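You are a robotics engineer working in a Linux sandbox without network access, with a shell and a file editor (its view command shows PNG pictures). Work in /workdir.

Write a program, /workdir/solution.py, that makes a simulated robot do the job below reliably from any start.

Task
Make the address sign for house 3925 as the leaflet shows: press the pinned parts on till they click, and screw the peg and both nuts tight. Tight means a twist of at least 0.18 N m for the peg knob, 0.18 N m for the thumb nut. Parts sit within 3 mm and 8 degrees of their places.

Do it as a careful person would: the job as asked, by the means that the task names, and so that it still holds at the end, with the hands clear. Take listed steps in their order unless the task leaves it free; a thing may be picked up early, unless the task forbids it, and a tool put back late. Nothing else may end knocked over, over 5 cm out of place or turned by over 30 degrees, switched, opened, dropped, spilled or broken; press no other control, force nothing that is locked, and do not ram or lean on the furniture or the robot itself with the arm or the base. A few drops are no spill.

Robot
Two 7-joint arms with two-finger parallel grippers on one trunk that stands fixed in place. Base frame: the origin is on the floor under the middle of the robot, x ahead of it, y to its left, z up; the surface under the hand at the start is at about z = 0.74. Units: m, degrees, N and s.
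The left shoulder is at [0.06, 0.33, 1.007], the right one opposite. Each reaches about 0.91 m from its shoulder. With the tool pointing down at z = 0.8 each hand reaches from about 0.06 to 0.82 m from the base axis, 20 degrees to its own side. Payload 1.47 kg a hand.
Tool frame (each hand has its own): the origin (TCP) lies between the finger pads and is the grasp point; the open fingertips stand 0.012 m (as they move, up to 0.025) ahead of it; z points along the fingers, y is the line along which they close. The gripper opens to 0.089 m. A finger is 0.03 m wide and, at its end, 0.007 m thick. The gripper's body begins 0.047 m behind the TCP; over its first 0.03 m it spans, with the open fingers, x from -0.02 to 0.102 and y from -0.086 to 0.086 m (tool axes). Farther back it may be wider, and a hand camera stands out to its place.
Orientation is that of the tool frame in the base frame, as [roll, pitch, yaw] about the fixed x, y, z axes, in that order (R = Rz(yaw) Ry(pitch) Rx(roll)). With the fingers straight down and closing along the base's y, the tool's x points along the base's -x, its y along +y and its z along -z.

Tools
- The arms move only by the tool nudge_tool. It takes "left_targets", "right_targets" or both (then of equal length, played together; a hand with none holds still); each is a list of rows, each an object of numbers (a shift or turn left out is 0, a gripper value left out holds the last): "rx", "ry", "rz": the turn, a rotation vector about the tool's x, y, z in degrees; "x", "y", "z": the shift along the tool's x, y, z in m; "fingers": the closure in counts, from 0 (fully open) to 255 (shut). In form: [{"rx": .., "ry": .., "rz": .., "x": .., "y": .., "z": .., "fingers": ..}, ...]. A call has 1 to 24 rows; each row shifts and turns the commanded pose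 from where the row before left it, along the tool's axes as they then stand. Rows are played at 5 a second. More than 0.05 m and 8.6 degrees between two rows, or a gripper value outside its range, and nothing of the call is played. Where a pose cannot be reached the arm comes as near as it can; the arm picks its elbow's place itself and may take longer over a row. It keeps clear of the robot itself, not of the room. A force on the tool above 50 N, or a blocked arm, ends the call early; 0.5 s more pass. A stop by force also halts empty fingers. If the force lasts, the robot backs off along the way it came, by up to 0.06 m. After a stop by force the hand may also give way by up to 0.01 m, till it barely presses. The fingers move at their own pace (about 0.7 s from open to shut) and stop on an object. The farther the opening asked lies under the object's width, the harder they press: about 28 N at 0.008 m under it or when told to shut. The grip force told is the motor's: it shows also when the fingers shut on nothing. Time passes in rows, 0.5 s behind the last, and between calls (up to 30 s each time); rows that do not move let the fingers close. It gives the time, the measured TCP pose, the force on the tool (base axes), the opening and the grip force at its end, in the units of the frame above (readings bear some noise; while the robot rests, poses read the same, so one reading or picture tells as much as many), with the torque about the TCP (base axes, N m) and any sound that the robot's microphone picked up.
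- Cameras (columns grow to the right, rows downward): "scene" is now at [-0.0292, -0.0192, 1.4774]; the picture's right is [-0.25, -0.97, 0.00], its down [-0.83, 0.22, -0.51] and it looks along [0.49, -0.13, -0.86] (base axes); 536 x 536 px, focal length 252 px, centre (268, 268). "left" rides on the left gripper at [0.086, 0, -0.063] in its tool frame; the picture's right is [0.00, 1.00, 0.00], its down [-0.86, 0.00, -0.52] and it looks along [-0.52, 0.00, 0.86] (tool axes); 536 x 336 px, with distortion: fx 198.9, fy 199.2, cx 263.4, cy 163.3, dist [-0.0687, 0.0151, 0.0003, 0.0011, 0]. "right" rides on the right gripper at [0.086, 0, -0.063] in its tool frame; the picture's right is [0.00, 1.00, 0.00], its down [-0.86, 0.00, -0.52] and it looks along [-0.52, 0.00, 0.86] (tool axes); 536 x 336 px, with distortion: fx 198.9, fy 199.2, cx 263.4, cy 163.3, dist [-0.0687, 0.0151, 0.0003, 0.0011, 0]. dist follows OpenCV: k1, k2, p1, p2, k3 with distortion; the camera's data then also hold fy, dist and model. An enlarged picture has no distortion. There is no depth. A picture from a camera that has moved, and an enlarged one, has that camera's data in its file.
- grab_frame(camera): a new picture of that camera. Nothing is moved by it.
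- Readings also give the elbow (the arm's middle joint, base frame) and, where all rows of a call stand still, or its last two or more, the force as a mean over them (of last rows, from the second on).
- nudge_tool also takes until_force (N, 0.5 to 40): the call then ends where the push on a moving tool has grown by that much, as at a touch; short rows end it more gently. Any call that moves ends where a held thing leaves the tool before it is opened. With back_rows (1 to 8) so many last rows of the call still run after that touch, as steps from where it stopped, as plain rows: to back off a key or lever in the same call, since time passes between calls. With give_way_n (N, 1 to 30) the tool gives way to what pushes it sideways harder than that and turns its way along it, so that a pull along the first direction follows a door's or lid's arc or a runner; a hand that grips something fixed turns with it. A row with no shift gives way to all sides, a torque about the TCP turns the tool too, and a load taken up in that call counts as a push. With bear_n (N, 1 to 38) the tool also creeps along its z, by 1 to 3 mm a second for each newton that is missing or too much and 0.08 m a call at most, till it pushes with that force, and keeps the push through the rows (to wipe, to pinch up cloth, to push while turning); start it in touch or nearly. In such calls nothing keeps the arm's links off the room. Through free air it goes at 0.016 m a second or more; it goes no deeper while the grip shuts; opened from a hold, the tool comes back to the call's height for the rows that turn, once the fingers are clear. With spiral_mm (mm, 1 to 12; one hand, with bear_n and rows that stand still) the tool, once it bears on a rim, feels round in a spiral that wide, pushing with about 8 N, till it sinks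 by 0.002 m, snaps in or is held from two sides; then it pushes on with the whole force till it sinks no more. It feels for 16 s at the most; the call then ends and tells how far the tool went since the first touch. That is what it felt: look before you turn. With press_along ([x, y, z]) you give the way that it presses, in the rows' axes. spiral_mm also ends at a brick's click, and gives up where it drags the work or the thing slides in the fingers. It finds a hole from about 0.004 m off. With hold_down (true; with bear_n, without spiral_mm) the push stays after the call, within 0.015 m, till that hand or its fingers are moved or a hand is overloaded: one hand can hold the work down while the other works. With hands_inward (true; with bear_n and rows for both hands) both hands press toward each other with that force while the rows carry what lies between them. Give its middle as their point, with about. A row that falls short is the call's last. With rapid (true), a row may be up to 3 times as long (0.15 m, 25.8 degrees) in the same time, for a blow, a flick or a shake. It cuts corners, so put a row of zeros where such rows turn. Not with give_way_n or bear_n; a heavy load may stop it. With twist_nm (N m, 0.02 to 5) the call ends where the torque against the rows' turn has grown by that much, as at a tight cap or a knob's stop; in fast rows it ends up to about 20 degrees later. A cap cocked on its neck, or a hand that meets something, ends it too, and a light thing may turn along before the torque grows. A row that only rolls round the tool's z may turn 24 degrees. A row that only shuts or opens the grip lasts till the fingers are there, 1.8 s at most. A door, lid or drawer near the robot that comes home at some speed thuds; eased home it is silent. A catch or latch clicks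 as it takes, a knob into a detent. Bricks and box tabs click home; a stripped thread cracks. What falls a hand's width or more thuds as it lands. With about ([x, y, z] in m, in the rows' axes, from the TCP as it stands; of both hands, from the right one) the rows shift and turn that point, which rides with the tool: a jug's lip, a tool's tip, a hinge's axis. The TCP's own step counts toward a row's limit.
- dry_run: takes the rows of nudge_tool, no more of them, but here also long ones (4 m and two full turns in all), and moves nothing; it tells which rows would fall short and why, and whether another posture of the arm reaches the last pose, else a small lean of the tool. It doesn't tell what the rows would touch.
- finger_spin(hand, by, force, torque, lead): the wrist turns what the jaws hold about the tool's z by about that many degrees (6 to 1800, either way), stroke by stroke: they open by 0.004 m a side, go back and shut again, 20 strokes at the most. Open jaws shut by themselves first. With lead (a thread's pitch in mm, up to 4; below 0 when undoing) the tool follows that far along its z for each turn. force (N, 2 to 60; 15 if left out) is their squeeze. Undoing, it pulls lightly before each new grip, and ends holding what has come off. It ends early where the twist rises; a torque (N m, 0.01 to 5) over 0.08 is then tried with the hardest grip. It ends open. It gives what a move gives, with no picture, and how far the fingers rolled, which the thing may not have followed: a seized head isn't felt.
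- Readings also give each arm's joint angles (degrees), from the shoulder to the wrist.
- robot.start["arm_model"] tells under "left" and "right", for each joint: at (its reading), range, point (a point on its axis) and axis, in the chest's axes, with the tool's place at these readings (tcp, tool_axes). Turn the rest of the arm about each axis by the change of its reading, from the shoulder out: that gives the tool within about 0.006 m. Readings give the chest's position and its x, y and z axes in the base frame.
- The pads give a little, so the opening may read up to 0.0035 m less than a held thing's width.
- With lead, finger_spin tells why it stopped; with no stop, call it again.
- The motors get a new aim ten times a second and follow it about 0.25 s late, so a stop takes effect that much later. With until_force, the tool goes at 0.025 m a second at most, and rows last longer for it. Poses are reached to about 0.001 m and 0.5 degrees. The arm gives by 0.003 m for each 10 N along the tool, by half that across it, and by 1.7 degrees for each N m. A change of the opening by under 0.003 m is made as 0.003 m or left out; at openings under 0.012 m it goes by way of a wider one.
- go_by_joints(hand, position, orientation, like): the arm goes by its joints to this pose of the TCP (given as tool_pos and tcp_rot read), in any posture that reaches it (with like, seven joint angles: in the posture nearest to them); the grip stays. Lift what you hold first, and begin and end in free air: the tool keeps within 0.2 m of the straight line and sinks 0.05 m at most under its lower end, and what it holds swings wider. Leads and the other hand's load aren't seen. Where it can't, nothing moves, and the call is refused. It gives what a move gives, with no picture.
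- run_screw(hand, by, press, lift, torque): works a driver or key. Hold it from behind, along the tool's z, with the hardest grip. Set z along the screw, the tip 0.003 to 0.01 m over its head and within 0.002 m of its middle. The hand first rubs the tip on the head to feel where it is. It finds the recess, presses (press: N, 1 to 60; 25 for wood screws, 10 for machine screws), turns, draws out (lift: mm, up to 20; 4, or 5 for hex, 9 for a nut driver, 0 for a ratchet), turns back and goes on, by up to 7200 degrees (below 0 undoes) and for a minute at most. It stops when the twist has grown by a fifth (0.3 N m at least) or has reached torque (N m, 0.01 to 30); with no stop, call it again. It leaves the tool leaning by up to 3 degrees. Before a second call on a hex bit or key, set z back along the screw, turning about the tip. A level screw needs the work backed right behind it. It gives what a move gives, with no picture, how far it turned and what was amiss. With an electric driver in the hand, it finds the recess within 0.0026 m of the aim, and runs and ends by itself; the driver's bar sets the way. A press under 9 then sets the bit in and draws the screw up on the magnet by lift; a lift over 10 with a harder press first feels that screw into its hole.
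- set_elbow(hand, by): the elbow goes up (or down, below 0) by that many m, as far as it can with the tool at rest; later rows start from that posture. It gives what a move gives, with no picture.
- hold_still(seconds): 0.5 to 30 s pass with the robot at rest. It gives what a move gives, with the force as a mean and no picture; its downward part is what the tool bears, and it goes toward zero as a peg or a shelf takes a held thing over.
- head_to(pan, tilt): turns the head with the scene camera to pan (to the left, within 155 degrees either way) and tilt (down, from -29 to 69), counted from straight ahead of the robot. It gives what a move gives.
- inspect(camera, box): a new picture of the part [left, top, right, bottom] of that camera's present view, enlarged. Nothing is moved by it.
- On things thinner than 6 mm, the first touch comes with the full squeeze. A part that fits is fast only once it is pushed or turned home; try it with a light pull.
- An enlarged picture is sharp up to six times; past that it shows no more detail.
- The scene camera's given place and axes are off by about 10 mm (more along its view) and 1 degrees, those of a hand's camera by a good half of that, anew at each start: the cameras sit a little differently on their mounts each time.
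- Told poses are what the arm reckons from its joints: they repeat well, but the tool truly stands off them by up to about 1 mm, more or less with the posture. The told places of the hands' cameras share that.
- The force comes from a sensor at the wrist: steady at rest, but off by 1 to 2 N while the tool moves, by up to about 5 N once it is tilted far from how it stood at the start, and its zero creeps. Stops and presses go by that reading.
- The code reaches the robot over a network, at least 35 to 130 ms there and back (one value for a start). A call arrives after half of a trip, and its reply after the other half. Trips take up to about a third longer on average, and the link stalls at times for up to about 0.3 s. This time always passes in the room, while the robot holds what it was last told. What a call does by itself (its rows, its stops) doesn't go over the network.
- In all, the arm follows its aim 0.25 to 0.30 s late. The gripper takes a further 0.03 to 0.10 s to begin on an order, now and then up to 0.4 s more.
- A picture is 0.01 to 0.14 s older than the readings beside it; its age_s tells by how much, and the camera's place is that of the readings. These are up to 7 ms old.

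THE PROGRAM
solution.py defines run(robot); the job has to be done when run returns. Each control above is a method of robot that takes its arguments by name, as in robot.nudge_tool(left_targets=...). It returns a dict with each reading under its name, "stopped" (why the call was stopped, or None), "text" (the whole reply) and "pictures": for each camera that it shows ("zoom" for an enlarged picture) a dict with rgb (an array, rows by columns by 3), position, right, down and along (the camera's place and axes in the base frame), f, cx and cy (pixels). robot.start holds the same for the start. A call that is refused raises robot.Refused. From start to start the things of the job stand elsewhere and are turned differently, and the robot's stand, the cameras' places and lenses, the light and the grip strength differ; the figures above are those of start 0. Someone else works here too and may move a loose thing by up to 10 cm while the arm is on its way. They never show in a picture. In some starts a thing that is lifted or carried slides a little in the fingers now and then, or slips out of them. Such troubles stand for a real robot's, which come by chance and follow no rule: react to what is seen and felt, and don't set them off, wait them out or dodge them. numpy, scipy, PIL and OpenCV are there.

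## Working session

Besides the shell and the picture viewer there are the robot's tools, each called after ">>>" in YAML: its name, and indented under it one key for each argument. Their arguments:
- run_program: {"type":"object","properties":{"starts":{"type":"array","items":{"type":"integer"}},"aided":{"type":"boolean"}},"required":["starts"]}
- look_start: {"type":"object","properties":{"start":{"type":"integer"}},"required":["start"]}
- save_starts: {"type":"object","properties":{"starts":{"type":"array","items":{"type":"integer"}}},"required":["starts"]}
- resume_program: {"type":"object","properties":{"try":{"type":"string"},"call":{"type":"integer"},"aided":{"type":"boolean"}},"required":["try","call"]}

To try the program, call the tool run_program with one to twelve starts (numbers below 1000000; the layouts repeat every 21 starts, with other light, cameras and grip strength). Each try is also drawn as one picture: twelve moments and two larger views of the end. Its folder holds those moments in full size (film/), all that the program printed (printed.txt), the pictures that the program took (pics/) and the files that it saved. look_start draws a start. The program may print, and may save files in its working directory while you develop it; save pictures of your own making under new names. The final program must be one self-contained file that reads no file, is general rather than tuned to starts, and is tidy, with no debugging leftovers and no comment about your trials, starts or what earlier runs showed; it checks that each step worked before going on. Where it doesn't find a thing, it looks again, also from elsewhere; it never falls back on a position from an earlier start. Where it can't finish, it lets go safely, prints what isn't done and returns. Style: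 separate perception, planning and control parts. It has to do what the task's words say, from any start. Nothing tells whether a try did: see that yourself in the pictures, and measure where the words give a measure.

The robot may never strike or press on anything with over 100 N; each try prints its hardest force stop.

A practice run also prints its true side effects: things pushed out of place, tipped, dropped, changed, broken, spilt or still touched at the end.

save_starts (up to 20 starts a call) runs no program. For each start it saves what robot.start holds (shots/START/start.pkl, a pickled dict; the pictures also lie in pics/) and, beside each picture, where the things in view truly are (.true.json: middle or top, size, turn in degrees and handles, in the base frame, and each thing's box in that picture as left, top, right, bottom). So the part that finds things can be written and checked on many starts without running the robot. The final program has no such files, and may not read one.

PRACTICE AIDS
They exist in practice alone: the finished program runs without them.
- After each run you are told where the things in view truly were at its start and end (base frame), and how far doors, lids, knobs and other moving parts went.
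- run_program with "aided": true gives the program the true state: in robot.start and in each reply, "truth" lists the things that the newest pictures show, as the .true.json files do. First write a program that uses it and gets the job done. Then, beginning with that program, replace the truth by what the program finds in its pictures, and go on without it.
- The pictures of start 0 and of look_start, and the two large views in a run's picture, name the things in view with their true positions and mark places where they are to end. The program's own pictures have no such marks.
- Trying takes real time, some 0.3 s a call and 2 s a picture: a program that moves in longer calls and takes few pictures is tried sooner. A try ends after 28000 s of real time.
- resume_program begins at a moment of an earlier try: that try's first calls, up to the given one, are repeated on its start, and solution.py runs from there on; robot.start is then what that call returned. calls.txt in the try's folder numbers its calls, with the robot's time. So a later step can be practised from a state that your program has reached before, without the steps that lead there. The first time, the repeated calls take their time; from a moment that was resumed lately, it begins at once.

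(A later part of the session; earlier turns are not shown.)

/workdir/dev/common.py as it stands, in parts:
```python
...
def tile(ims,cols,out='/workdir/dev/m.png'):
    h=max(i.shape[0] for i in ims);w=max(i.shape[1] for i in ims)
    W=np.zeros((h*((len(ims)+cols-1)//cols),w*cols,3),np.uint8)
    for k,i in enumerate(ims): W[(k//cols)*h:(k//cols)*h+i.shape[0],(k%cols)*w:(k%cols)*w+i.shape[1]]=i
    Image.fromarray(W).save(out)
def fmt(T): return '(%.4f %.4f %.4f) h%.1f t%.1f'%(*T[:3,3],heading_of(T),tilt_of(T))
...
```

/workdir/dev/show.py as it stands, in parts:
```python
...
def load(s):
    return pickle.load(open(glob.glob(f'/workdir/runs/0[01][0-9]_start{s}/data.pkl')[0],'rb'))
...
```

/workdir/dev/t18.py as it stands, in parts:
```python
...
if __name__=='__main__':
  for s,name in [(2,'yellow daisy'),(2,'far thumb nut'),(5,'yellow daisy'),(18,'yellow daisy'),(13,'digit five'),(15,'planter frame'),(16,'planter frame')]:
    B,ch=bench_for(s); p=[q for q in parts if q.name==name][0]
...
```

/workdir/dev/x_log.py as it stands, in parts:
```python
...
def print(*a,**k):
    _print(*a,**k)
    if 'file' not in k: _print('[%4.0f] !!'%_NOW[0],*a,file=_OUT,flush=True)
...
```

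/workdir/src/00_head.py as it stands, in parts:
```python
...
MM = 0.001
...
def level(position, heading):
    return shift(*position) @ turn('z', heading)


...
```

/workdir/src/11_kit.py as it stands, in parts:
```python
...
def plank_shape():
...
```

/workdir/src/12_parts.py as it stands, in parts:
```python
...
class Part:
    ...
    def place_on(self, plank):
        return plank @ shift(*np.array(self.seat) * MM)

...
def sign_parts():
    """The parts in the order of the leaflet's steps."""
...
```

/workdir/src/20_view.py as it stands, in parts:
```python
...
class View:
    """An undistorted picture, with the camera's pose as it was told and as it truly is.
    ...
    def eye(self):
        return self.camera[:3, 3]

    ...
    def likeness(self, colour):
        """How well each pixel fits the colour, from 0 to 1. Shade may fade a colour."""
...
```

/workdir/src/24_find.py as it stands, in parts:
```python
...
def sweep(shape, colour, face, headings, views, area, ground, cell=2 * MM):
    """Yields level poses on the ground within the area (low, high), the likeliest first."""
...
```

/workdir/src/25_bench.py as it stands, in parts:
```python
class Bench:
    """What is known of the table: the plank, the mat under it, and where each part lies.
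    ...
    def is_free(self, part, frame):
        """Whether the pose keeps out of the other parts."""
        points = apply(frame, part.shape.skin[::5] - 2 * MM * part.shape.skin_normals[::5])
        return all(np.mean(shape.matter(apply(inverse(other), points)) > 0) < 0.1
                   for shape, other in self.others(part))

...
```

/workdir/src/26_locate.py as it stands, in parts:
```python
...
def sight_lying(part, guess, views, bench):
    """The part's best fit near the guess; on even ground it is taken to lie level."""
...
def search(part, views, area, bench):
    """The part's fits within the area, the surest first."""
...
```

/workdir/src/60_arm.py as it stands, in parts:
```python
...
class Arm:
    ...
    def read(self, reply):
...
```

View /workdir/dev/m.png

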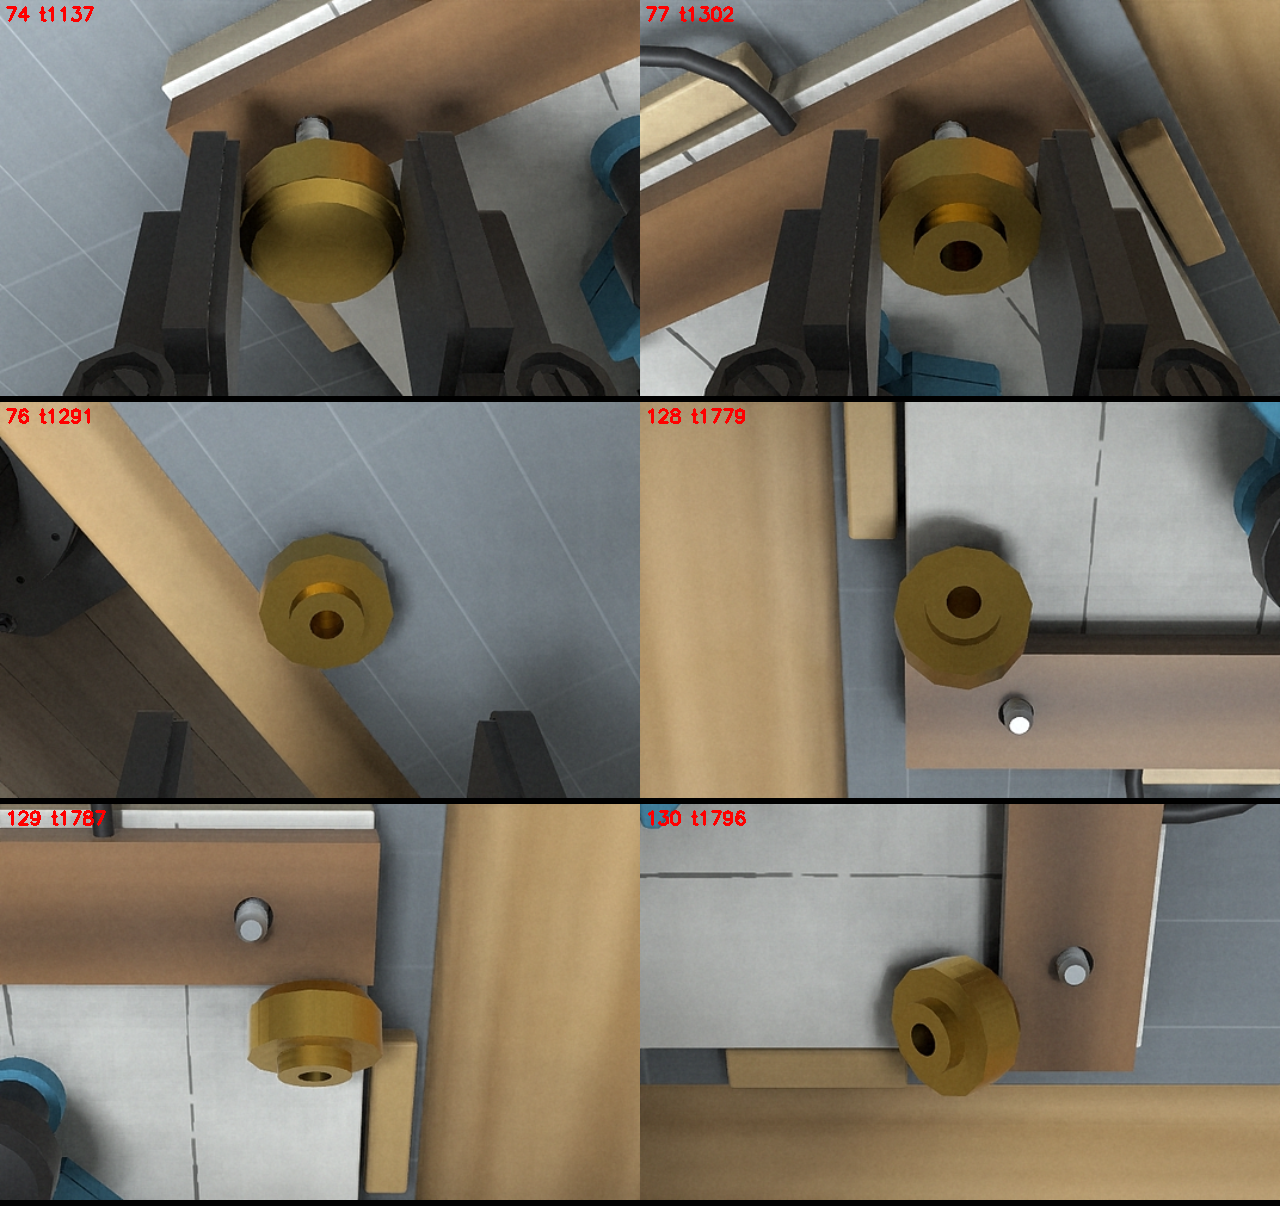

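```bash
cd /workdir; cat src/11_kit.py src/10_shape.py; sed -n 1,200p src/20_view.py; awk '/^\[ 6[789]/' runs/014_start13/trace.txt | cut -c1-200
```

```text
def digit_shape(outline, *openings):
    cuts = [slab(opening, 0, 11, hollow=True) for opening in openings]
    return Shape([slab(outline, 0, 11), *cuts, bore(0, 25, 2.8, 11), bore(0, -25, 2.8, 11)])


def digit_shapes():
    three = (arc(0, -11.9, 20.7, 19.9, -157, 41) + arc(0, 13.1, 19.2, 18.6, -35, 157)
             + arc(0, 13.1, 5.7, 5.2, 168, -90) + [(-5.1, 7.8), (-5.1, -5.7)]
             + arc(0, -11.9, 7.2, 6.3, 90, -166))
    nine = (arc(0, -11.5, 20.7, 20.2, -150, 0) + arc(0, 10.6, 20.7, 21.2, 0, 290)
            + arc(0, -11.5, 7.2, 6.7, 0, -156))
    two = (rectangle(-18.6, -31.8, 20.1, -18.2)[:3] + [(0.8, -18.2)] + arc(0, 11, 20.2, 20.8, -41, 169)
           + arc(0, 11, 6.7, 7.2, 173, -38) + [(-18.6, -17.3)])
    five = (arc(0, -9.4, 21.3, 22.3, -153, 103) + [(-4.4, 18.3), (17, 18.3), (17, 31.7), (-17.4, 31.7),
                                                   (-19.3, -2.6), (-7.1, -3.4)]
            + arc(0, -9.4, 7.7, 8.6, 145, -160))
    return {'three': digit_shape(three), 'two': digit_shape(two), 'five': digit_shape(five),
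            'nine': digit_shape(nine, arc(0, 10.6, 7.2, 7.7, 0, 360)[:-1])}


def daisy_shape():
    petal = np.array(arc(0, 13.9, 5.1, 8.3, 13, 167)[:-1:2])
    outline = np.concatenate([petal @ turn('z', 36 * k)[:2, :2].T for k in range(10)])
    return Shape([slab(outline, 0, 9.2), turned(0, 0, [(8, 9.2), (8, 11.5), (5, 13.6), (1, 14.2)], coloured=False)], step=1.2)


def knob_shape(stem):
    head = [(13, stem), (13, stem + 10), (10.9, stem + 12.6), (4, stem + 13.8)]
    return Shape([turned(0, 0, [(7.5, 0), (7.5, stem)]), turned(0, 0, head)], step=1.0)


def lantern_shape():
    """Its origin is the middle of the window, over the pin; the eye lies 55 mm above that."""
    roof = mirrored([(22.8, 21.1), (22.8, 23.7), (8, 39)])
    eye = [(5, 38), *arc(0, 55, 9.5, 9.5, -58, 238), (-5, 38)]
    panes = [[(-13.8, 17.3), (0, 2), (13.8, 17.3)], [(-15.3, 15), (-15.3, -14.6), (-1.8, 0.2)],
             [(13.8, -16.9), (0, -1.6), (-13.8, -16.9)], [(15.3, -14.6), (15.3, 15), (1.8, 0.2)]]
    return Shape([slab(eye, 0, 6), bore(0, 55, 3.7, 6), slab(rectangle(-18.9, -21, 18.9, 22), 0, 18.3),
                  slab(roof, 0, 19.8), slab(rectangle(-22.8, -26.5, 22.8, -20.5), 0, 19.8)],
                 marks=[(pane, 18.3) for pane in panes])


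def batten_shape():
    loop = arc(0, 20, 24.7, 24.7, -16, 196) + arc(0, 20, 21.9, 21.9, 198, -18)
    return Shape([slab(loop, 3.8, 6.6, coloured=False), slab(rectangle(-75.3, -14, 75.3, 14), 0, 10),
                  bore(-52, 0, 3.6, 10), bore(52, 0, 3.6, 10)], step=2.0)


def slat_shape():
    return Shape([slab(rectangle(-75.4, -13, 75.4, 13), 0, 9), bore(-69.5, 0, 2.8, 9), bore(69.5, 0, 2.8, 9)],
                 step=2.0)


def frame_shape():
    walls = mirrored([(75.5, -36), (75.5, 36), (63.7, 36), (63.7, -28)])
    pins = [pin(x, y, 55.5, 8.5) for x in (-69.5, 69.5) for y in (-21, 21)]
    return Shape([*pins, slab(rectangle(-75.5, -36, 75.5, 36), 0, 8), slab(walls, 8, 55.5),
                  bore(-40, 0, 2.8, 8), bore(40, 0, 2.8, 8)], step=3.0, cell=0.5)


def plank_shape():
    pins = [pin(x, y, 12, 7.6) for x, y in [(-40, -269), (40, -269), (-49, -187), (49, -187), (0, -170)]]
    pins += [pin(0, y + end, 12, 11) for y in (-104, -30, 44, 118) for end in (-25, 25)]
    studs = [turned(x, y, [(3, 12), (3, 11 + length), (2, 12 + length)], coloured=False)
             for x, y, length in [(0, 243, 12.5), (-52, 287, 16), (52, 287, 16)]]
    return Shape([*pins, pin(0, 188, 12, 4.6), *studs, slab(rectangle(-75.5, -305, 75.5, 305), 0, 12)],
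                 step=4.0, cell=0.6)


# ======================================================================================
# The kit: shapes of the parts and their places on the plank
# ======================================================================================

def arc(x, y, rx, ry, start, end):
    count = int(abs(end - start) / 12) + 2
    angles = np.radians(np.linspace(start, end, count))
    return [(x + rx * np.cos(a), y + ry * np.sin(a)) for a in angles]


def circle(x, y, radius):
    return arc(x, y, radius, radius, 0, 360)[:-1]


def rectangle(x0, y0, x1, y1):
    return [(x0, y0), (x1, y0), (x1, y1), (x0, y1)]


def mirrored(right_half):
    return right_half + [(-x, y) for x, y in reversed(right_half)]


@dataclass
class Solid:
    """Outlines stacked at rising heights. A hollow one is cut out of the solids before it."""
    outlines: list
    heights: list
    hollow: bool = False
    coloured: bool = True

    def rings(self):
        rings = np.array([np.c_[outline, np.full(len(outline), z)]
                          for outline, z in zip(self.outlines, self.heights)], float)
        x, y = rings[0, :, 0], rings[0, :, 1]
        anticlockwise = x @ np.roll(y, -1) > y @ np.roll(x, -1)
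        return rings if anticlockwise != self.hollow else rings[:, ::-1]


def slab(outline, bottom, top, **kind):
    return Solid([outline, outline], [bottom, top], **kind)


def bore(x, y, radius, top):
    return slab(circle(x, y, radius), 0, top, hollow=True)


def turned(x, y, profile, **kind):
    return Solid([circle(x, y, r) for r, _ in profile], [z for _, z in profile], **kind)


def pin(x, y, foot, length, radius=2.4):
    profile = [(radius, foot), (radius, foot + length - 1.7), (radius - 1.3, foot + length)]
    return turned(x, y, profile, coloured=False)


class Shape:
    """A part as perception and planning need it: edge samples, skin samples and a filled grid.

    The origin lies in the underside. `marks` are flat printed outlines as (outline, height).
    """

    def __init__(self, solids, marks=(), step=1.5, cell=0.4):
        corners = np.concatenate([solid.rings().reshape(-1, 3) for solid in solids])
        self.low, self.high = corners.min(0) * MM, corners.max(0) * MM
        self.middle = (self.low + self.high) / 2
        self.radius = np.linalg.norm(self.high - self.low) / 2
        self.cell = cell * MM
        self.origin = self.low - 2 * self.cell
        self.grid = self._fill([*solids, *(slab(outline, 1, top, coloured=False) for outline, top in marks)])
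        self._trace(solids, marks, step)
        self.skin, self.skin_normals = self._cover(max(step, 2.0) * MM)
        self.skin_coloured = self.matter(self.skin) == 1

    def _fill(self, solids):
        size = np.ceil((self.high - self.origin) / self.cell).astype(int) + 3
        grid = np.zeros(size[::-1], np.uint8)
        for solid in solids:
            rings = (solid.rings() * MM - self.origin) / self.cell
            levels = rings[:, 0, 2]
            for layer in range(int(np.ceil(levels[0] - 0.01)), int(levels[-1] + 0.01) + 1):
                at = np.interp(layer, levels, np.arange(len(levels)))
                lower = min(int(at), len(levels) - 2)
                ring = rings[lower] + (at - lower) * (rings[lower + 1] - rings[lower])
                value = 0 if solid.hollow else 1 if solid.coloured else 2
                cv2.fillPoly(grid[layer], [np.round(ring[:, :2] * 16).astype(np.int32)], value, shift=4)
        return grid

    def matter(self, points):
        """0 in the air, 1 in the part's own colour and 2 in other material."""
        index = np.rint((points - self.origin) / self.cell).astype(np.int32)
        index = np.clip(index, 0, np.array(self.grid.shape[::-1]) - 1)
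        return self.grid[index[..., 2], index[..., 1], index[..., 0]]

    def _trace(self, solids, marks, step):
        """Samples all edges, each with its direction and the normals of its two faces."""
        samples = []

        def along_ring(ring, below, above):
            sides = np.roll(ring, -1, 0) - ring
            ends = np.cumsum(np.linalg.norm(sides, axis=1))
            count = max(int(ends[-1] / step), 16)
            at = (np.arange(count) + 0.5) * ends[-1] / count
            i = np.searchsorted(ends, at)
            way = unit(sides[i])
            points = ring[i] + sides[i] - way * (ends[i] - at)[:, None]
            samples.append(np.c_[points, way, below[i], above[i]])

        for solid in solids:
            rings = solid.rings()
            caps = np.tile(UP, (rings.shape[1], 1))
            walls = unit(np.cross(np.roll(rings[:-1], -1, 1) - rings[:-1], np.diff(rings, axis=0)))
            faces = [-caps, *walls, caps]
            for k, ring in enumerate(rings):
                along_ring(ring, faces[k], faces[k + 1])
            for lower, upper, wall in zip(rings, rings[1:], walls):
                count = max(int((upper[0, 2] - lower[0, 2]) / min(step, 2.0)), 1)
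                for share in (np.arange(count) + 0.5) / count:
                    samples.append(np.c_[lower + share * (upper - lower), unit(upper - lower),
                                         np.roll(wall, 1, 0), wall])
        samples = np.concatenate(samples)
        samples[:, :3] *= MM
        sharp = np.sum(samples[:, 6:9] * samples[:, 9:], 1) < 0.8
        angles = (np.arange(16) + 0.5) * np.pi / 8
        across = np.cross(samples[:, 3:6], samples[:, 6:9])
        around = samples[:, None, :3] + 4 * self.cell * (
            np.cos(angles)[:, None] * samples[:, None, 6:9] + np.sin(angles)[:, None] * across[:, None])
        buried = (self.matter(around) > 0).mean(1)
        square = np.abs(np.sum(samples[:, 6:9] * samples[:, 9:], 1)) < 0.3
        real = (buried < 0.95) & ~(square & (buried > 0.47) & (buried < 0.66))
        samples, sharp = [samples[real]], [sharp[real]]
        for outline, height in marks:
            flat = np.tile(UP, (len(outline), 1))
            along_ring(np.c_[outline, np.full(len(outline), height)], flat, flat)
            samples[-1][:, :3] *= MM
            sharp.append(np.ones(len(samples[-1]), bool))
        self.edges, self.ways, self.normals_a, self.normals_b = np.hsplit(np.concatenate(samples), 4)
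        self.sharp = np.concatenate(sharp)

    def _cover(self, spacing):
        """Evenly spread points of the surface, with their outward directions."""
        stride = max(int(spacing / self.cell), 1)
        filled = (self.grid > 0).astype(np.int8)
        points, normals = [], []
        for axis in range(3):
            start = np.full(3, stride // 2)
            steps = np.full(3, stride)
            start[axis], steps[axis] = 0, 1
            change = np.diff(filled[tuple(slice(a, None, b) for a, b in zip(start, steps))], axis=axis)
            index = np.argwhere(change)
            sign = -change[tuple(index.T)]
            index = index * steps + start
            index[:, axis] += sign < 0
            points.append(index[:, ::-1] * self.cell + self.origin)
            normals.append(np.outer(sign, np.eye(3)[2 - axis]))
        return np.concatenate(points), np.concatenate(normals)

    def hides(self, points, eye):
        """Which of the points this shape hides from the eye, all in its own frame."""
        rays = unit(eye - points)
        with np.errstate(divide='ignore', invalid='ignore'):
            bounds = np.array([(self.low - points) / rays, (self.high - points) / rays])
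        enter = np.maximum(np.nanmax(bounds.min(0), 1), 0)
        leave = np.nanmin(bounds.max(0), 1)
        crossing = np.flatnonzero(enter < leave)
        hidden = np.zeros(len(points), bool)
        if len(crossing):
            depths = np.linspace(enter[crossing], leave[crossing], 40).T
            probes = points[crossing, None] + depths[..., None] * rays[crossing, None]
            hidden[crossing] = self.matter(probes).any(1)
        return hidden


# ======================================================================================
# Perception
# ======================================================================================

# Each colour as (red and blue against the mat's grey, range of its depth, tolerance).
COLOURS = {'blue': ((-1.0, 0.2), (0.62, 1.3), 0.12), 'sky': ((-0.46, 0.13), (0.55, 1.25), 0.08),
           'pink': ((0.48, 0.1), (0.7, 1.3), 0.1), 'orange': ((0.55, -0.64), (0.75, 1.25), 0.09),
           'yellow': ((0.23, -1.03), (0.7, 1.3), 0.09), 'brass': ((0.22, -0.72), (0.8, 1.3), 0.1),
           'brown': ((0.22, -0.19), (0.8, 1.3), 0.05)}


class View:
    """An undistorted picture, with the camera's pose as it was told and as it truly is.

    `blinds` are boxes that stand in front of the camera, as (frame, low corner, high corner),
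    and `grey` holds the hues in which this camera shows the mat.
    """

    def __init__(self, picture, correction=np.eye(4), blinds=(), grey=np.zeros(3)):
        self.rgb = np.asarray(picture['rgb'])[..., :3]
        axes = np.array([picture['right'], picture['down'], picture['along']], float).T
        self.told = pose(picture['position'], Rotation.from_matrix(axes).as_matrix())
        self.camera = self.told @ correction
        self.focal = float(picture['f'])
        self.centre = np.array([picture['cx'], picture['cy']], float) - 0.5
        self.size = np.array(self.rgb.shape[1::-1])
        self.blinds, self.grey = blinds, grey
        self.tones = cv2.GaussianBlur(self.rgb.astype(np.float32) + 12, (0, 0), 0.8)
        slope = cv2.Sobel(np.log(self.tones), cv2.CV_32F, 1, 0, scale=1 / 8)
        self.grain = max(float(np.median(np.linalg.norm(slope, axis=2))), 0.002)
        self.cache = {}

    @property
    def eye(self):
        return self.camera[:3, 3]

    def project(self, points):
        local = (points - self.eye) @ self.camera[:3, :3]
        return self.centre + self.focal * local[..., :2] / np.maximum(local[..., 2:], 1e-3)

    def onto(self, pixels, height):
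        """Where the pixels' rays meet the level plane at that height."""
        flat = (np.asarray(pixels, float) - self.centre) / self.focal
        rays = np.concatenate([flat, np.ones_like(flat[..., :1])], -1) @ self.camera[:3, :3].T
        return self.eye + rays * (height - self.eye[2]) / np.minimum(rays[..., 2:], -0.05)

    def scale(self, point):
        """Pixels per metre at the point."""
        return self.focal / max((point - self.eye) @ self.camera[:3, 2], 0.02)

    def sees(self, points):
        pixels = self.project(points)
        seen = np.all((pixels > 3) & (pixels < self.size - 4), -1)
        for frame, low, high in self.blinds:
            eye, ends = apply(inverse(frame), self.eye), apply(inverse(frame), points)
            with np.errstate(divide='ignore', invalid='ignore'):
                bounds = np.array([(low - eye) / (ends - eye), (high - eye) / (ends - eye)])
            enter, leave = bounds.min(0).max(-1), bounds.max(0).min(-1)
            seen &= ~((enter < leave) & (enter < 1) & (leave > 0))
        return seen

    def edge_field(self, blur):
        """How clearly an edge runs at each pixel, and which way, as a vector of twice its angle."""
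        blur = 2 ** (np.round(2 * np.log2(max(blur, 0.7))) / 2)
        if blur not in self.cache:
            doubled = edge_vectors(self.tones, 5 * self.grain + 0.02)
            self.cache[blur] = cv2.GaussianBlur(doubled, (0, 0), blur) * np.hypot(1, blur / 1.3)
        return self.cache[blur]

    def likeness(self, colour):
        """How well each pixel fits the colour, from 0 to 1. Shade may fade a colour."""
        if colour not in self.cache:
            red, blue, light = np.moveaxis(hues(cv2.GaussianBlur(self.tones, (0, 0), 0.8)) - self.grey, -1, 0)
            if colour == 'black':
                tinge = np.hypot(red - 0.04, blue + 0.03) / np.interp(light, [-0.6, -0.1], [0.09, 0.03])
                fit = np.exp(-0.5 * tinge ** 2) * np.interp(light, [-0.5, -0.05, 0.25], [1, 0.6, 0])
            elif colour == 'white':
                fit = np.interp(np.hypot(red, blue), [0.15, 0.3], [1, 0]) * np.interp(light, [0, 0.4], [0, 1])
            else:
                hue, (faded, full), width = COLOURS[colour]
                depth = np.clip((red * hue[0] + blue * hue[1]) / np.dot(hue, hue), faded, full)
                fit = np.exp(-0.5 * ((red - depth * hue[0]) ** 2 + (blue - depth * hue[1]) ** 2) / width ** 2)
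            self.cache[colour] = fit.astype(np.float32)
        return self.cache[colour]


def hues(tones):
    """Red over green, blue over green and lightness, as logarithms."""
    red, green, blue = np.moveaxis(np.log(tones), -1, 0)
    return np.stack([red - green, blue - green, (red + green + blue) / 3], -1)


def edge_vectors(tones, faint):
    """Per pixel, twice the angle of the slope as a vector that nears length 1 on clear edges."""
    gx, gy = (cv2.Sobel(tones, cv2.CV_32F, *order, scale=1 / 8) / tones for order in ((1, 0), (0, 1)))
    xx, yy, xy = np.sum(gx * gx, 2), np.sum(gy * gy, 2), np.sum(gx * gy, 2)
    return np.dstack([xx - yy, 2 * xy]) / (xx + yy + faint ** 2)[..., None]


def sample(image, pixels):
    """The image's values at pixel positions of any leading shape (rows, columns, 2)."""
    return cv2.remap(image, pixels.astype(np.float32), None, cv2.INTER_LINEAR, borderMode=cv2.BORDER_REPLICATE)


def unhidden(points, view, others):
    seen = view.sees(points)
    for shape, frame in others:
        back = inverse(frame)
        seen[seen] = ~shape.hides(apply(back, points[seen]), apply(back, view.eye))
    return seen


def visible_edges(shape, frame, view, others=()):
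    """Indices of the shape's edge samples that show in the view as a crease or an outline."""
    eye = apply(inverse(frame), view.eye)
    rays = unit(eye - shape.edges)
    facing_a, facing_b = np.sum(rays * shape.normals_a, 1), np.sum(rays * shape.normals_b, 1)
    index = np.flatnonzero((facing_a * facing_b < 0) | (shape.sharp & (np.maximum(facing_a, facing_b) > 0)))
    index = index[unhidden(apply(frame, shape.edges[index]), view, others)]
    outward = np.where((facing_a > facing_b)[index, None], shape.normals_a[index], shape.normals_b[index])
    lifted = shape.edges[index] + shape.cell * (1.5 * outward + rays[index])
    return index[~shape.hides(lifted, eye)]


@dataclass
class Matches:
    """Edge samples of a shape, their normals in the picture and their offsets to the edges seen."""
    points: np.ndarray
    normals: np.ndarray
    offsets: np.ndarray
    weights: np.ndarray

    def slopes(self, view, pivot):
        """The change of each sample's pixel position along its normal per step about the pivot."""
        local = (self.points - view.eye) @ view.camera[:3, :3]
        inward = np.c_[self.normals, -np.sum(self.normals * local[:, :2], 1) / local[:, 2]]
        pull = (inward * view.focal / local[:, 2:]) @ view.camera[:3, :3].T
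        return np.c_[pull, np.cross(self.points - pivot, pull)]


def edge_lines(shape, frame, view, index):
    """Edge samples in the base frame and in the picture, with their directions and normals there."""
    points = apply(frame, shape.edges[index])
    pixels = view.project(points)
    ways = unit(view.project(points + 0.1 * MM * shape.ways[index] @ frame[:3, :3].T) - pixels)
    return points, pixels, ways, ways[:, ::-1] * [-1, 1]


def match_edges(shape, frame, view, reach, index):
    """Searches up to `reach` metres to both sides of each sample for an edge in the picture."""
    points, pixels, ways, normals = edge_lines(shape, frame, view, index)
    if not len(points):
        return Matches(points, normals, np.zeros(0), np.zeros(0))
    reach = max(reach * view.scale(points.mean(0)), 1.5)
    offsets = np.arange(-np.ceil(reach) - 1.5, np.ceil(reach) + 1.6, 0.5)
    line = pixels[:, None] + offsets[:, None] * normals[:, None]
    profile = sum(sample(view.tones, line + side * ways[:, None]) for side in (-1.2, 0, 1.2)) / 3
    steps = profile[:, 2:] - profile[:, :-2]
    strength = np.linalg.norm(steps, axis=2)
    contrast = np.linalg.norm(steps / profile[:, 1:-1], axis=2)[:, 1:-1]
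    before, peak, after = strength[:, :-2], strength[:, 1:-1], strength[:, 2:]
    offsets = offsets[2:-2]
    clear = contrast ** 2 / (contrast ** 2 + (3 * view.grain + 0.01) ** 2)
    merit = (peak > before) * (peak >= after) * clear * np.exp(-0.5 * (offsets / (0.7 * reach)) ** 2)
    rows, best = np.arange(len(points)), merit.argmax(1)
    before, peak, after = before[rows, best], peak[rows, best], after[rows, best]
    found = offsets[best] + 0.25 * np.clip((after - before) / np.maximum(2 * peak - before - after, 1e-9), -1, 1)
    weights = (merit[rows, best] > 0) * clear[rows, best] / (1 + (found / (0.4 * reach)) ** 2) ** 2
    return Matches(points, normals, found, weights)


def refine(shape, frame, views, slack, others=(), reaches=(2.0, 1.2, 0.7, 0.45), anchor=None):
    """Fits the shape's edges to the views; `slack` tells how far it may stray from the anchor."""
    anchor = frame if anchor is None else anchor
    for reach in reaches:
        visible = [visible_edges(shape, frame, view, others) for view in views]
        for _ in range(3):
            normal = np.diag(1 / slack ** 2)
            target = normal @ difference(anchor, frame)
            for view, index in zip(views, visible):
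                matches = match_edges(shape, frame, view, reach * MM, index)
                slopes = matches.slopes(view, frame[:3, 3])
                weighted = slopes.T * matches.weights / 4
                normal, target = normal + weighted @ slopes, target + weighted @ matches.offsets
            frame = moved(frame, np.linalg.solve(normal, target))
    return frame


def edge_share(shape, frame, views, others=()):
    """The share of the edges due in the views that are found there, and the number due."""
    weights = np.concatenate([
        match_edges(shape, frame, view, 1.2 * MM, visible_edges(shape, frame, view, others)).weights
        for view in views])
    return weights.sum() / max(len(weights), 40), len(weights)


[ 670]    picked gap 39.7 j [ 46.  65.   2.  47.  -2.  68. -42.]
[ 676]    held 45 0.90 (-0.6 -0.8 -0.2) h-0.4 t4.4 at (673.8 -180.5 786.3) h-0.4 t4.4
[ 676]    seat 1.00 (1.6 -0.5 -0.2) h0.1 t0.0
[ 679]    held 46 0.89 (0.1 0.3 -0.1) h-0.0 t0.1 at (676.3 -180.7 785.9) h-0.0 t0.2
[ 679]    seat 1.00 (1.4 -0.3 -0.2) h0.0 t0.0
[ 683]       right (676.8 -192.4 794.1) h-92.2 t175.7 gap 39.7 [-0.2 -0.6  0.9] stopped in row 9 (right hand): the force on the tool changed by as much as was asked; the commanded pose now lies on the
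[ 684]    bear 10 {} (677.2 -192.2 793.9) h-92.0 t175.5 gap 39.7
[ 684]    height 1.6 (0.6 -0.0 1.6) h-0.1 t0.2
[ 684]    height 1.6 (0.6 -0.0 1.6) h-0.1 t0.2
[ 691]       right (675.6 -179.5 803.6) h0.4 t179.9 gap 0.0 [-0.2 -0.5  1.3] stopped in row 2 (right hand): the held thing left the tool; the commanded pose is now the measured one
[ 691] !! digit five: the right hand was stopped: stopped in row 2 (right hand): the held thing left the tool; the commanded pose is now the measured one
```

```bash
cd /workdir; cat src/00_head.py; cat dev/t21.py | head -40; cat dev/mock.py; python - <<'E'
import json
for t in json.load(open(__import__('glob').glob('/workdir/shots/13/pics/*scene*.true.json')[0])) if 0 else []: print(t)
E
ls shots/13 shots/13/pics
```

```text
"""Builds the address sign for house 3925, step by step as its leaflet shows.

The file has five parts: geometry, the kit (shapes and places), perception, planning and
control. Poses are 4x4 matrices in the base frame, in metres; the kit is drawn in millimetres.
"""
from collections import Counter
from dataclasses import dataclass, replace
from itertools import combinations, islice, product

import cv2
import numpy as np
from scipy.spatial import cKDTree
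from scipy.spatial.transform import Rotation

MM = 0.001
UP = np.array([0.0, 0.0, 1.0])


# ======================================================================================
# Geometry
# ======================================================================================

def pose(position=(0, 0, 0), axes=None):
    out = np.eye(4)
    out[:3, 3] = position
    if axes is not None:
        out[:3, :3] = axes
    return out


def shift(x=0.0, y=0.0, z=0.0):
    return pose((x, y, z))


def turn(axis, degrees):
    return pose(axes=Rotation.from_euler(axis, degrees, degrees=True).as_matrix())


def inverse(frame):
    return pose(-frame[:3, :3].T @ frame[:3, 3], frame[:3, :3].T)


def apply(frame, points):
    return np.asarray(points) @ frame[:3, :3].T + frame[:3, 3]


def unit(vectors):
    return vectors / np.maximum(np.linalg.norm(vectors, axis=-1, keepdims=True), 1e-12)


def moved(frame, step):
    """The frame shifted by step[:3] and turned about its origin by step[3:], in outer axes."""
    return pose(frame[:3, 3] + step[:3], Rotation.from_rotvec(step[3:]).as_matrix() @ frame[:3, :3])


def difference(frame, other):
    """The step with which moved() takes `other` to `frame`."""
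    spin = Rotation.from_matrix(frame[:3, :3] @ other[:3, :3].T).as_rotvec()
    return np.r_[frame[:3, 3] - other[:3, 3], spin]


def apart(frame, other):
    """Distance (m) and angle (degrees) between two frames."""
    step = difference(frame, other)
    return np.linalg.norm(step[:3]), np.degrees(np.linalg.norm(step[3:]))


def nearest(frames, other):
    """Of the frames, the one that is turned least from the other."""
    return min(frames, key=lambda frame: apart(frame, other)[1])


def distinct(points, distance):
    """The points, without those that lie within that distance of an earlier one."""
    return [point for k, point in enumerate(points)
            if all(np.linalg.norm(point - earlier) > distance for earlier in points[:k])]


def tilt_of(frame):
    return np.degrees(np.arccos(np.clip(frame[2, 2], -1, 1)))


def heading_of(frame):
    return np.degrees(np.arctan2(frame[1, 0] - frame[0, 1], frame[0, 0] + frame[1, 1]))


def level(position, heading):
    return shift(*position) @ turn('z', heading)


def box_corners(frame, low, high):
    return apply(frame, np.array(list(product(*zip(low, high)))))


def spread(across, height, lean, spin):
    """Standard deviations for the six components of a step; lean and spin in degrees."""
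    return np.r_[across, across, height, np.radians([lean, lean, spin])]


from show import *
from seelog import loadlog
parts=sign_parts(); by={p.name:p for p in parts}; P=plank_shape()
d,V,T=calibrated(3); G={v.cam:v.grey for v in V}; B=Bench(P,level(T[:3,3],heading_of(T))); L=loadlog('013')
for n,t,v,F in L:
    if t=='pre': B.poses[by[n]]=F
rng=np.random.default_rng(1)
def e(A,Bb,p): A=nearest(p.twins(A),Bb); x=difference(A,Bb); return '%s %s'%((x[:3]*1000).round(1),np.degrees(x[3:]).round(0))
for n,t,v,F in L:
    p=by[n]; v.grey=G['left' if parts.index(p)>=10 else 'right']; t0=time.time()
    if t=='pre':
        a=sight_lying(p,F,[v],B); mid=apply(F,p.shape.middle)[:2]; b=surest(search(p,[v],(mid-.03,mid+.03),B)); print(n,'pre %.2f %.2f'%(a.confidence,b.confidence),e(a.frame,F,p),e(b.frame,F,p),'%.0fs'%(time.time()-t0))
    if t=='held':
        for sg in (0,3,6):
            x=np.r_[rng.normal(0,1,3),rng.normal(0,1,3)]; x[:3]*=sg*MM/np.linalg.norm(x[:3]); x[3:]*=np.radians(sg*1.5)/np.linalg.norm(x[3:])
            a=sight_held(p,moved(F,x),v,B.others(p)); print('    held',sg,'%.2f'%a.confidence,e(a.frame,F,p),'%.0fs'%(time.time()-t0))
        pl=sight_seat(p,v,B,F); print('    seat %.2f'%pl.confidence,e(pl.frame,p.place_on(B.plank),p))
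    if t=='after': B.poses[p]=p.place_on(B.plank); B.fitted.append(p)
import sys
from t18 import *
exec(compile(open('/workdir/src/90_main.py').read(),'90_main','exec'),globals())
import common
G=common.__dict__
exec(compile(open('/workdir/src/90_main.py').read(),'90_main','exec'),G)
s=int(sys.argv[1]); pdrop=float(sys.argv[2]); rng=np.random.default_rng(s)
B0,ch=bench_for(s); PL=level(B0.plank[:3,3],heading_of(B0.plank)); B0.plank=PL; TR=dict(B0.poses); st=pickle.load(open(f'/workdir/shots/{s}/start.pkl','rb'))
class R:
    class Refused(Exception): pass
    def __init__(s):
        s.start=st; s.T={k:pose(st[k+'_tool_pos'],Rotation.from_euler('xyz',st[k+'_tcp_rot'],degrees=True).as_matrix()) for k in ch}; s.gap={k:.0888 for k in ch}; s.j={k:np.array(st[k+'_joint angles']) for k in ch}; s.held=None; s.t=0; s.n=0
    def rep(s,stopped=None,text=''):
        r={'stopped':stopped,'text':text,'time':s.t}; s.n+=1
        for k in ch:
            r[k+'_tool_pos']=s.T[k][:3,3]; r[k+'_tcp_rot']=Rotation.from_matrix(s.T[k][:3,:3]).as_euler('xyz',degrees=True); r[k+'_finger_gap']=s.gap[k]; r[k+'_joint angles']=s.j[k]
        pic=dict(st['pictures']['left']); pic['rgb']=pic['rgb'][:16,:16]; r['pictures']={'zoom':pic,'scene':pic}; return r
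    def hold_still(s,seconds): s.t+=seconds; return s.rep()
    def head_to(s,**k): return s.rep()
    def grab_frame(s,**k): return s.rep()
    def inspect(s,camera,box): assert 0<=box[0]<box[2]<=536 and 0<=box[1]<box[3]<=336,box; return s.rep()
    def go_by_joints(s,hand,position,orientation,like): s.T[hand]=pose(position,Rotation.from_euler('xyz',orientation,degrees=True).as_matrix()); s.j[hand]=np.array(like); s.t+=3; return s.rep()
    def finger_spin(s,hand,by,**k):
        p=s.held[0]; s.held=None; TR[p]=shift(z=-.003)@TR[p]; s.T[hand]=shift(z=-.003)@s.T[hand]; s.gap[hand]=.04; s.t+=60
        return s.rep(text='rose to the torque' if TR[p][2,3]<p.place_on(PL)[2,3]+.001 else '')
    def nudge_tool(s,left_targets=None,right_targets=None,until_force=None,bear_n=None,**kw):
        k='left' if left_targets else 'right'; rows=left_targets or right_targets; assert 1<=len(rows)<=24; s.t+=.5+.2*len(rows); text=''
        for r in rows:
            d=np.array([r.get(c,0) for c in 'xyz']); w=np.array([r.get('r'+c,0) for c in 'xyz']); assert np.linalg.norm(d)<=.05 and np.linalg.norm(w)<=8.6
            s.T[k]=s.T[k]@pose(d,Rotation.from_rotvec(w,degrees=True).as_matrix())
            if 'fingers' in r:
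                g=(1-r['fingers']/255)*.0895
                if g<s.gap[k]:
                    for p,F in TR.items():
                        for gr in GR[p]:
                            if any(apart(W@gr.tool,s.T[k])[0]<.002 and apart(W@gr.tool,s.T[k])[1]<10 for W in [F]) and g<gr.width<s.gap[k]: s.held=(p,inverse(s.T[k])@F); g=gr.width-.0005; break
                    if s.held is None:
                        for p,F in TR.items():
                            if p.symmetry>2 and np.linalg.norm(apply(s.T[k],(0,0,.02))-apply(F,(0,0,p.face*MM-.003)))<.009 and g<p.pinches[0][4]*MM<s.gap[k]: s.held=(p,inverse(s.T[k])@F); g=p.pinches[0][4]*MM
                elif s.held:
                    p=s.held[0]; s.held=None; L=B0.laid_level(p.shape,TR[p]); TR[p]=TR[p] if L is None else L
                s.gap[k]=g
            if s.held:
                p=s.held[0]; TR[p]=s.T[k]@s.held[1]; seat=p.place_on(PL)
                if np.linalg.norm((TR[p]-seat)[:2,3])<.003:
                    low=seat[2,3]+(.0055 if p.threaded else .002 if p.pushes else 0)
                    if until_force and TR[p][2,3]<low: s.T[k]=shift(z=low-TR[p][2,3])@s.T[k]; TR[p]=s.T[k]@s.held[1]; return s.rep('force')
                B0.poses=TR
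                if np.linalg.norm(d[:2])>.01 and rng.random()<pdrop and all(B0.distance(q,p,TR[p])>.01 for q in TR if q is not p):
                    print('   [drop]',p.name); s.held=None; s.gap[k]-=.01; TR[p]=level((*TR[p][:2,3],B0.ground(TR[p][:3,3])),heading_of(TR[p])+rng.normal(0,10)); return s.rep('left the tool')
        if bear_n and bear_n>15: text='heard: snap'
        j=ch[k].solve(s.T[k])
        if j is None: print('   unreachable',k,fmt(s.T[k]))
        else: s.j[k]=j
        return s.rep(text=text)
GR={p:[g for g in grips_for(p)] if p.symmetry<3 else [] for p in parts}
def near(shape,F,lim=.02):
    c=[(np.linalg.norm(apply(T,shape.middle)-apply(F,shape.middle)),p) for p,T in TR.items() if p.shape is shape]
    d,p=min(c,key=lambda x:x[0]); return nearest(p.twins(TR[p]),F) if d<lim else None
def m_refine(shape,F,*a,**k):
    if shape.radius>.2: return PL
    T=near(shape,F); return F if T is None else T
def m_search(p,views,area,bench):
    out=[]
    for q,T in TR.items():
        if q.shape is p.shape and q.colour==p.colour and np.all(T[:2,3]>area[0]) and np.all(T[:2,3]<area[1]) and bench.is_free(p,T):
            lv=bench.laid_level(p.shape,T) is not None and tilt_of(T)<4; out.append(Sighting(T,.6 if lv else .35,lv))
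    return sorted(out,key=lambda x:-x.confidence)
def m_leaning(p,mid,views,bench):
    T=near(p.shape,shift(*mid)@shift(*-p.shape.middle),.03); return Sighting() if T is None else Sighting(T,.7)
G.update(sign_parts=lambda:parts,find_plank=lambda *a:PL.copy(),calibrate=lambda *a:(PL.copy(),np.eye(4)),mat_grey=lambda *a:np.zeros(3),refine=m_refine,home_in=lambda p,F,*a:m_refine(p.shape,F),search=m_search,sight_leaning=m_leaning,
  edge_share=lambda shape,F,*a:(.8 if shape.radius>.2 or near(shape,F,.004) is not None else .1,100),
  sight=lambda p,F,views,slack,others=(),is_level=False:Sighting(m_refine(p.shape,F),.8 if near(p.shape,F) is not None else .1,is_level))
r=R(); G['run'](r); print('time %.0f calls %d'%(r.t,r.n),[round(np.linalg.norm(min(((TR[q]-p.place_on(PL))[:3,3] for q in parts if q.shape is p.shape),key=np.linalg.norm))*1000) for p in parts])
shots/13:
pics
start.pkl

shots/13/pics:
000_left.json
000_left.png
000_left.true.json
000_right.json
000_right.png
000_right.true.json
000_scene.json
000_scene.png
000_scene.true.json
```

```bash
cd /workdir; head -3 runs/014_start13/calls.txt | cut -c1-200; grep -nE ' (68[0-9]|69[0-3])\.[0-9]' runs/014_start13/calls.txt | cut -c1-420 | head -20; ls runs/014_start13 | head -20; ls runs/014_start13/pics | wc -l
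```

```text
1 3.0 s go_by_joints
2 6.3 s go_by_joints
3 7.5 s head_to
358:358 680.3 s nudge_tool
359:359 682.7 s nudge_tool
360:360 684.5 s nudge_tool
361:361 686.0 s nudge_tool
362:362 687.0 s nudge_tool
363:363 689.3 s nudge_tool
364:364 691.1 s nudge_tool
365:365 692.3 s nudge_tool
366:366 693.6 s nudge_tool
calls.txt
film
film.png
pics
printed.txt
solution.py
trace.txt
views.pkl
276
```

```bash
cd /workdir; awk '$2>498 && $2<516' runs/014_start13/calls.txt; awk '/^\[ 50|^\[ 51/' runs/014_start13/trace.txt | cut -c1-200;  awk '$2>674 && $2<700' runs/014_start13/calls.txt; diff <(sed -n '/def press/,/def screw/p' runs/014_start13/solution.py) <(sed -n '/def press/,/def screw/p' src/80_fitter.py)
```

```text
262 499.1 s nudge_tool
263 500.9 s nudge_tool
264 502.8 s nudge_tool
265 503.8 s nudge_tool
266 505.4 s nudge_tool
267 506.5 s nudge_tool
268 507.6 s nudge_tool
269 509.5 s nudge_tool
270 510.3 s nudge_tool
271 513.3 s nudge_tool
[ 501]    bear 10 {} (676.7 32.5 794.7) h-156.8 t179.6 gap 39.9
[ 501]    height 1.5 (0.7 -0.9 1.5) h-0.3 t0.3
[ 501]    height 1.5 (0.7 -0.9 1.5) h-0.3 t0.3
[ 508]       left (675.0 43.2 803.7) h90.8 t179.7 gap 0.0 [-0.8  0.  -0.6] stopped in row 3 (left hand): the force on the tool changed by as much as was asked; the commanded pose now lies on the row's
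[ 510]       left (675.3 42.9 802.6) h-52.4 t179.7 gap 0.0 [-12.6   5.   23.2] heard: snap
[ 510]    bear 22 {} (675.3 42.9 802.6) h-52.4 t179.7 gap 0.0
[ 510] MOVE digit nine final right cost 3.6 slant 1/0 from (545.3 -171.4 754.9) h-55.0 t0.5 to (674.3 -31.2 766.9) h0.0 t0.0
352 674.9 s nudge_tool
353 676.0 s hold_still
354 676.1 s inspect
355 677.6 s nudge_tool
356 678.7 s hold_still
357 678.8 s inspect
358 680.3 s nudge_tool
359 682.7 s nudge_tool
360 684.5 s nudge_tool
361 686.0 s nudge_tool
362 687.0 s nudge_tool
363 689.3 s nudge_tool
364 691.1 s nudge_tool
365 692.3 s nudge_tool
366 693.6 s nudge_tool
367 695.2 s nudge_tool
368 697.8 s go_by_joints
369 698.9 s nudge_tool
```

```bash
cd /workdir; cat > dev/rv.py <<'E'
from common import *
import re
def run_views(run):
    out=[]
    for n,d in enumerate(pickle.load(open(f'/workdir/runs/{run}/views.pkl','rb'))):
        T=d['told']; v=View(dict(rgb=d['rgb'],right=T[:3,0],down=T[:3,1],along=T[:3,2],position=T[:3,3],f=d['f'],cx=d['c'][0]+.5,cy=d['c'][1]+.5),np.eye(4),d['blinds'],d['grey'])
        v.camera=d['camera']; v.n=n; v.side=d['side']; v.t=d['t']; out.append(v)
    return out
def run_bench(run,parts,fitted):
    t=open(f'/workdir/runs/{run}/trace.txt').read()
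    x,y,z,h=map(float,re.search(r'calibrate left True \((\S+) (\S+) (\S+)\) h(\S+)',t).groups())
    B=Bench(plank_shape(),level(np.array([x,y,z])*MM,h))
    for p in parts[:fitted]: B.poses[p]=p.place_on(B.plank); B.fitted.append(p)
    return B
parts=sign_parts(); by={p.name:p for p in parts}
E
cat > dev/t22.py <<'E'
from rv import *
V=run_views('014_start13'); B=run_bench('014_start13',parts,14); p=by['far thumb nut']
print('flipped confirm',sight_lying(p,level((.4286,0,.755),17),[V[76]],B).confidence)
for k in (78,85,92,124):
    vs=V[k:k+4]
    print(k,[(v.side,v.rgb.shape) for v in vs][:1])
    for g in islice(sweep(p.shape,p.colour,p.face*MM,np.arange(0,15,6),vs,B.area,B.ground),10):
        print('   ',fmt(g),B.is_free(p,g),'%.2f'%sight_lying(p,g,vs,B).confidence)
ims=[]
for v in V[78:82]: ims+=[v.rgb,np.repeat((v.likeness('brass')*255).astype(np.uint8)[...,None],3,2)]
tile(ims,2)
E
cd dev; OMP_NUM_THREADS=1 python t22.py
```

```text
flipped confirm 0.5765319091388963
78 [('left', (332, 536, 3))]
    (0.7379 0.1904 0.7667) h0.0 t0.0 False 0.34
    (0.6219 0.2124 0.7669) h0.0 t0.0 False 0.22
    (0.7439 -0.6856 0.7399) h6.0 t0.0 True 0.24
    (0.8079 -0.6096 0.7399) h6.0 t0.0 True 0.18
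    (0.6199 -0.2596 0.7669) h6.0 t0.0 False 0.21
    (0.7079 -0.6056 0.7399) h12.0 t0.0 True 0.20
    (0.6919 -0.6756 0.7399) h0.0 t0.0 True 0.23
    (0.6679 0.1204 0.7669) h6.0 t0.0 False 0.00
    (0.6759 0.1664 0.7669) h6.0 t0.0 False 0.13
    (0.6979 -0.6376 0.7399) h12.0 t0.0 True 0.17
85 [('right', (332, 536, 3))]
    (0.7379 0.1904 0.7667) h6.0 t0.0 False 0.35
    (0.6219 0.2124 0.7669) h0.0 t0.0 False 0.24
    (0.7419 -0.6816 0.7399) h0.0 t0.0 True 0.20
    (0.6199 -0.2616 0.7669) h6.0 t0.0 False 0.01
    (0.7059 -0.6096 0.7399) h12.0 t0.0 True 0.20
    (0.7759 -0.6856 0.7399) h0.0 t0.0 True 0.18
    (0.6799 0.2444 0.7578) h6.0 t0.0 True 0.10
    (0.6679 0.1204 0.7669) h6.0 t0.0 False 0.00
    (0.6779 0.1644 0.7669) h0.0 t0.0 False 0.10
    (0.6899 -0.6856 0.7399) h6.0 t0.0 True 0.25
92 [('right', (332, 536, 3))]
    (0.7379 0.1904 0.7667) h6.0 t0.0 False 0.40
    (0.6219 0.2124 0.7669) h0.0 t0.0 False 0.32
    (0.6199 -0.2616 0.7669) h6.0 t0.0 False 0.21
    (0.7399 -0.6756 0.7399) h0.0 t0.0 True 0.26
    (0.7079 -0.6036 0.7399) h6.0 t0.0 True 0.19
    (0.6759 0.1684 0.7669) h0.0 t0.0 False 0.20
    (0.6679 0.1204 0.7669) h12.0 t0.0 False 0.00
    (0.6919 -0.6776 0.7399) h12.0 t0.0 True 0.25
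    (0.6339 -0.2616 0.7669) h0.0 t0.0 False 0.21
    (0.6999 -0.6356 0.7399) h6.0 t0.0 True 0.15
124 [('left', (332, 536, 3))]
    (0.7379 0.1904 0.7667) h6.0 t0.0 False 0.30
    (0.6219 0.2124 0.7669) h0.0 t0.0 False 0.27
    (0.6199 -0.2616 0.7669) h6.0 t0.0 False 0.01
    (0.7419 -0.6816 0.7399) h0.0 t0.0 True 0.15
    (0.7059 -0.6096 0.7399) h12.0 t0.0 True 0.19
    (0.6859 -0.6796 0.7399) h12.0 t0.0 True 0.31
    (0.6759 0.1664 0.7669) h6.0 t0.0 False 0.11
    (0.7719 -0.6856 0.7399) h0.0 t0.0 True 0.14
    (0.6679 0.1204 0.7669) h6.0 t0.0 False 0.00
    (0.6819 0.2444 0.7578) h6.0 t0.0 True 0.09
```

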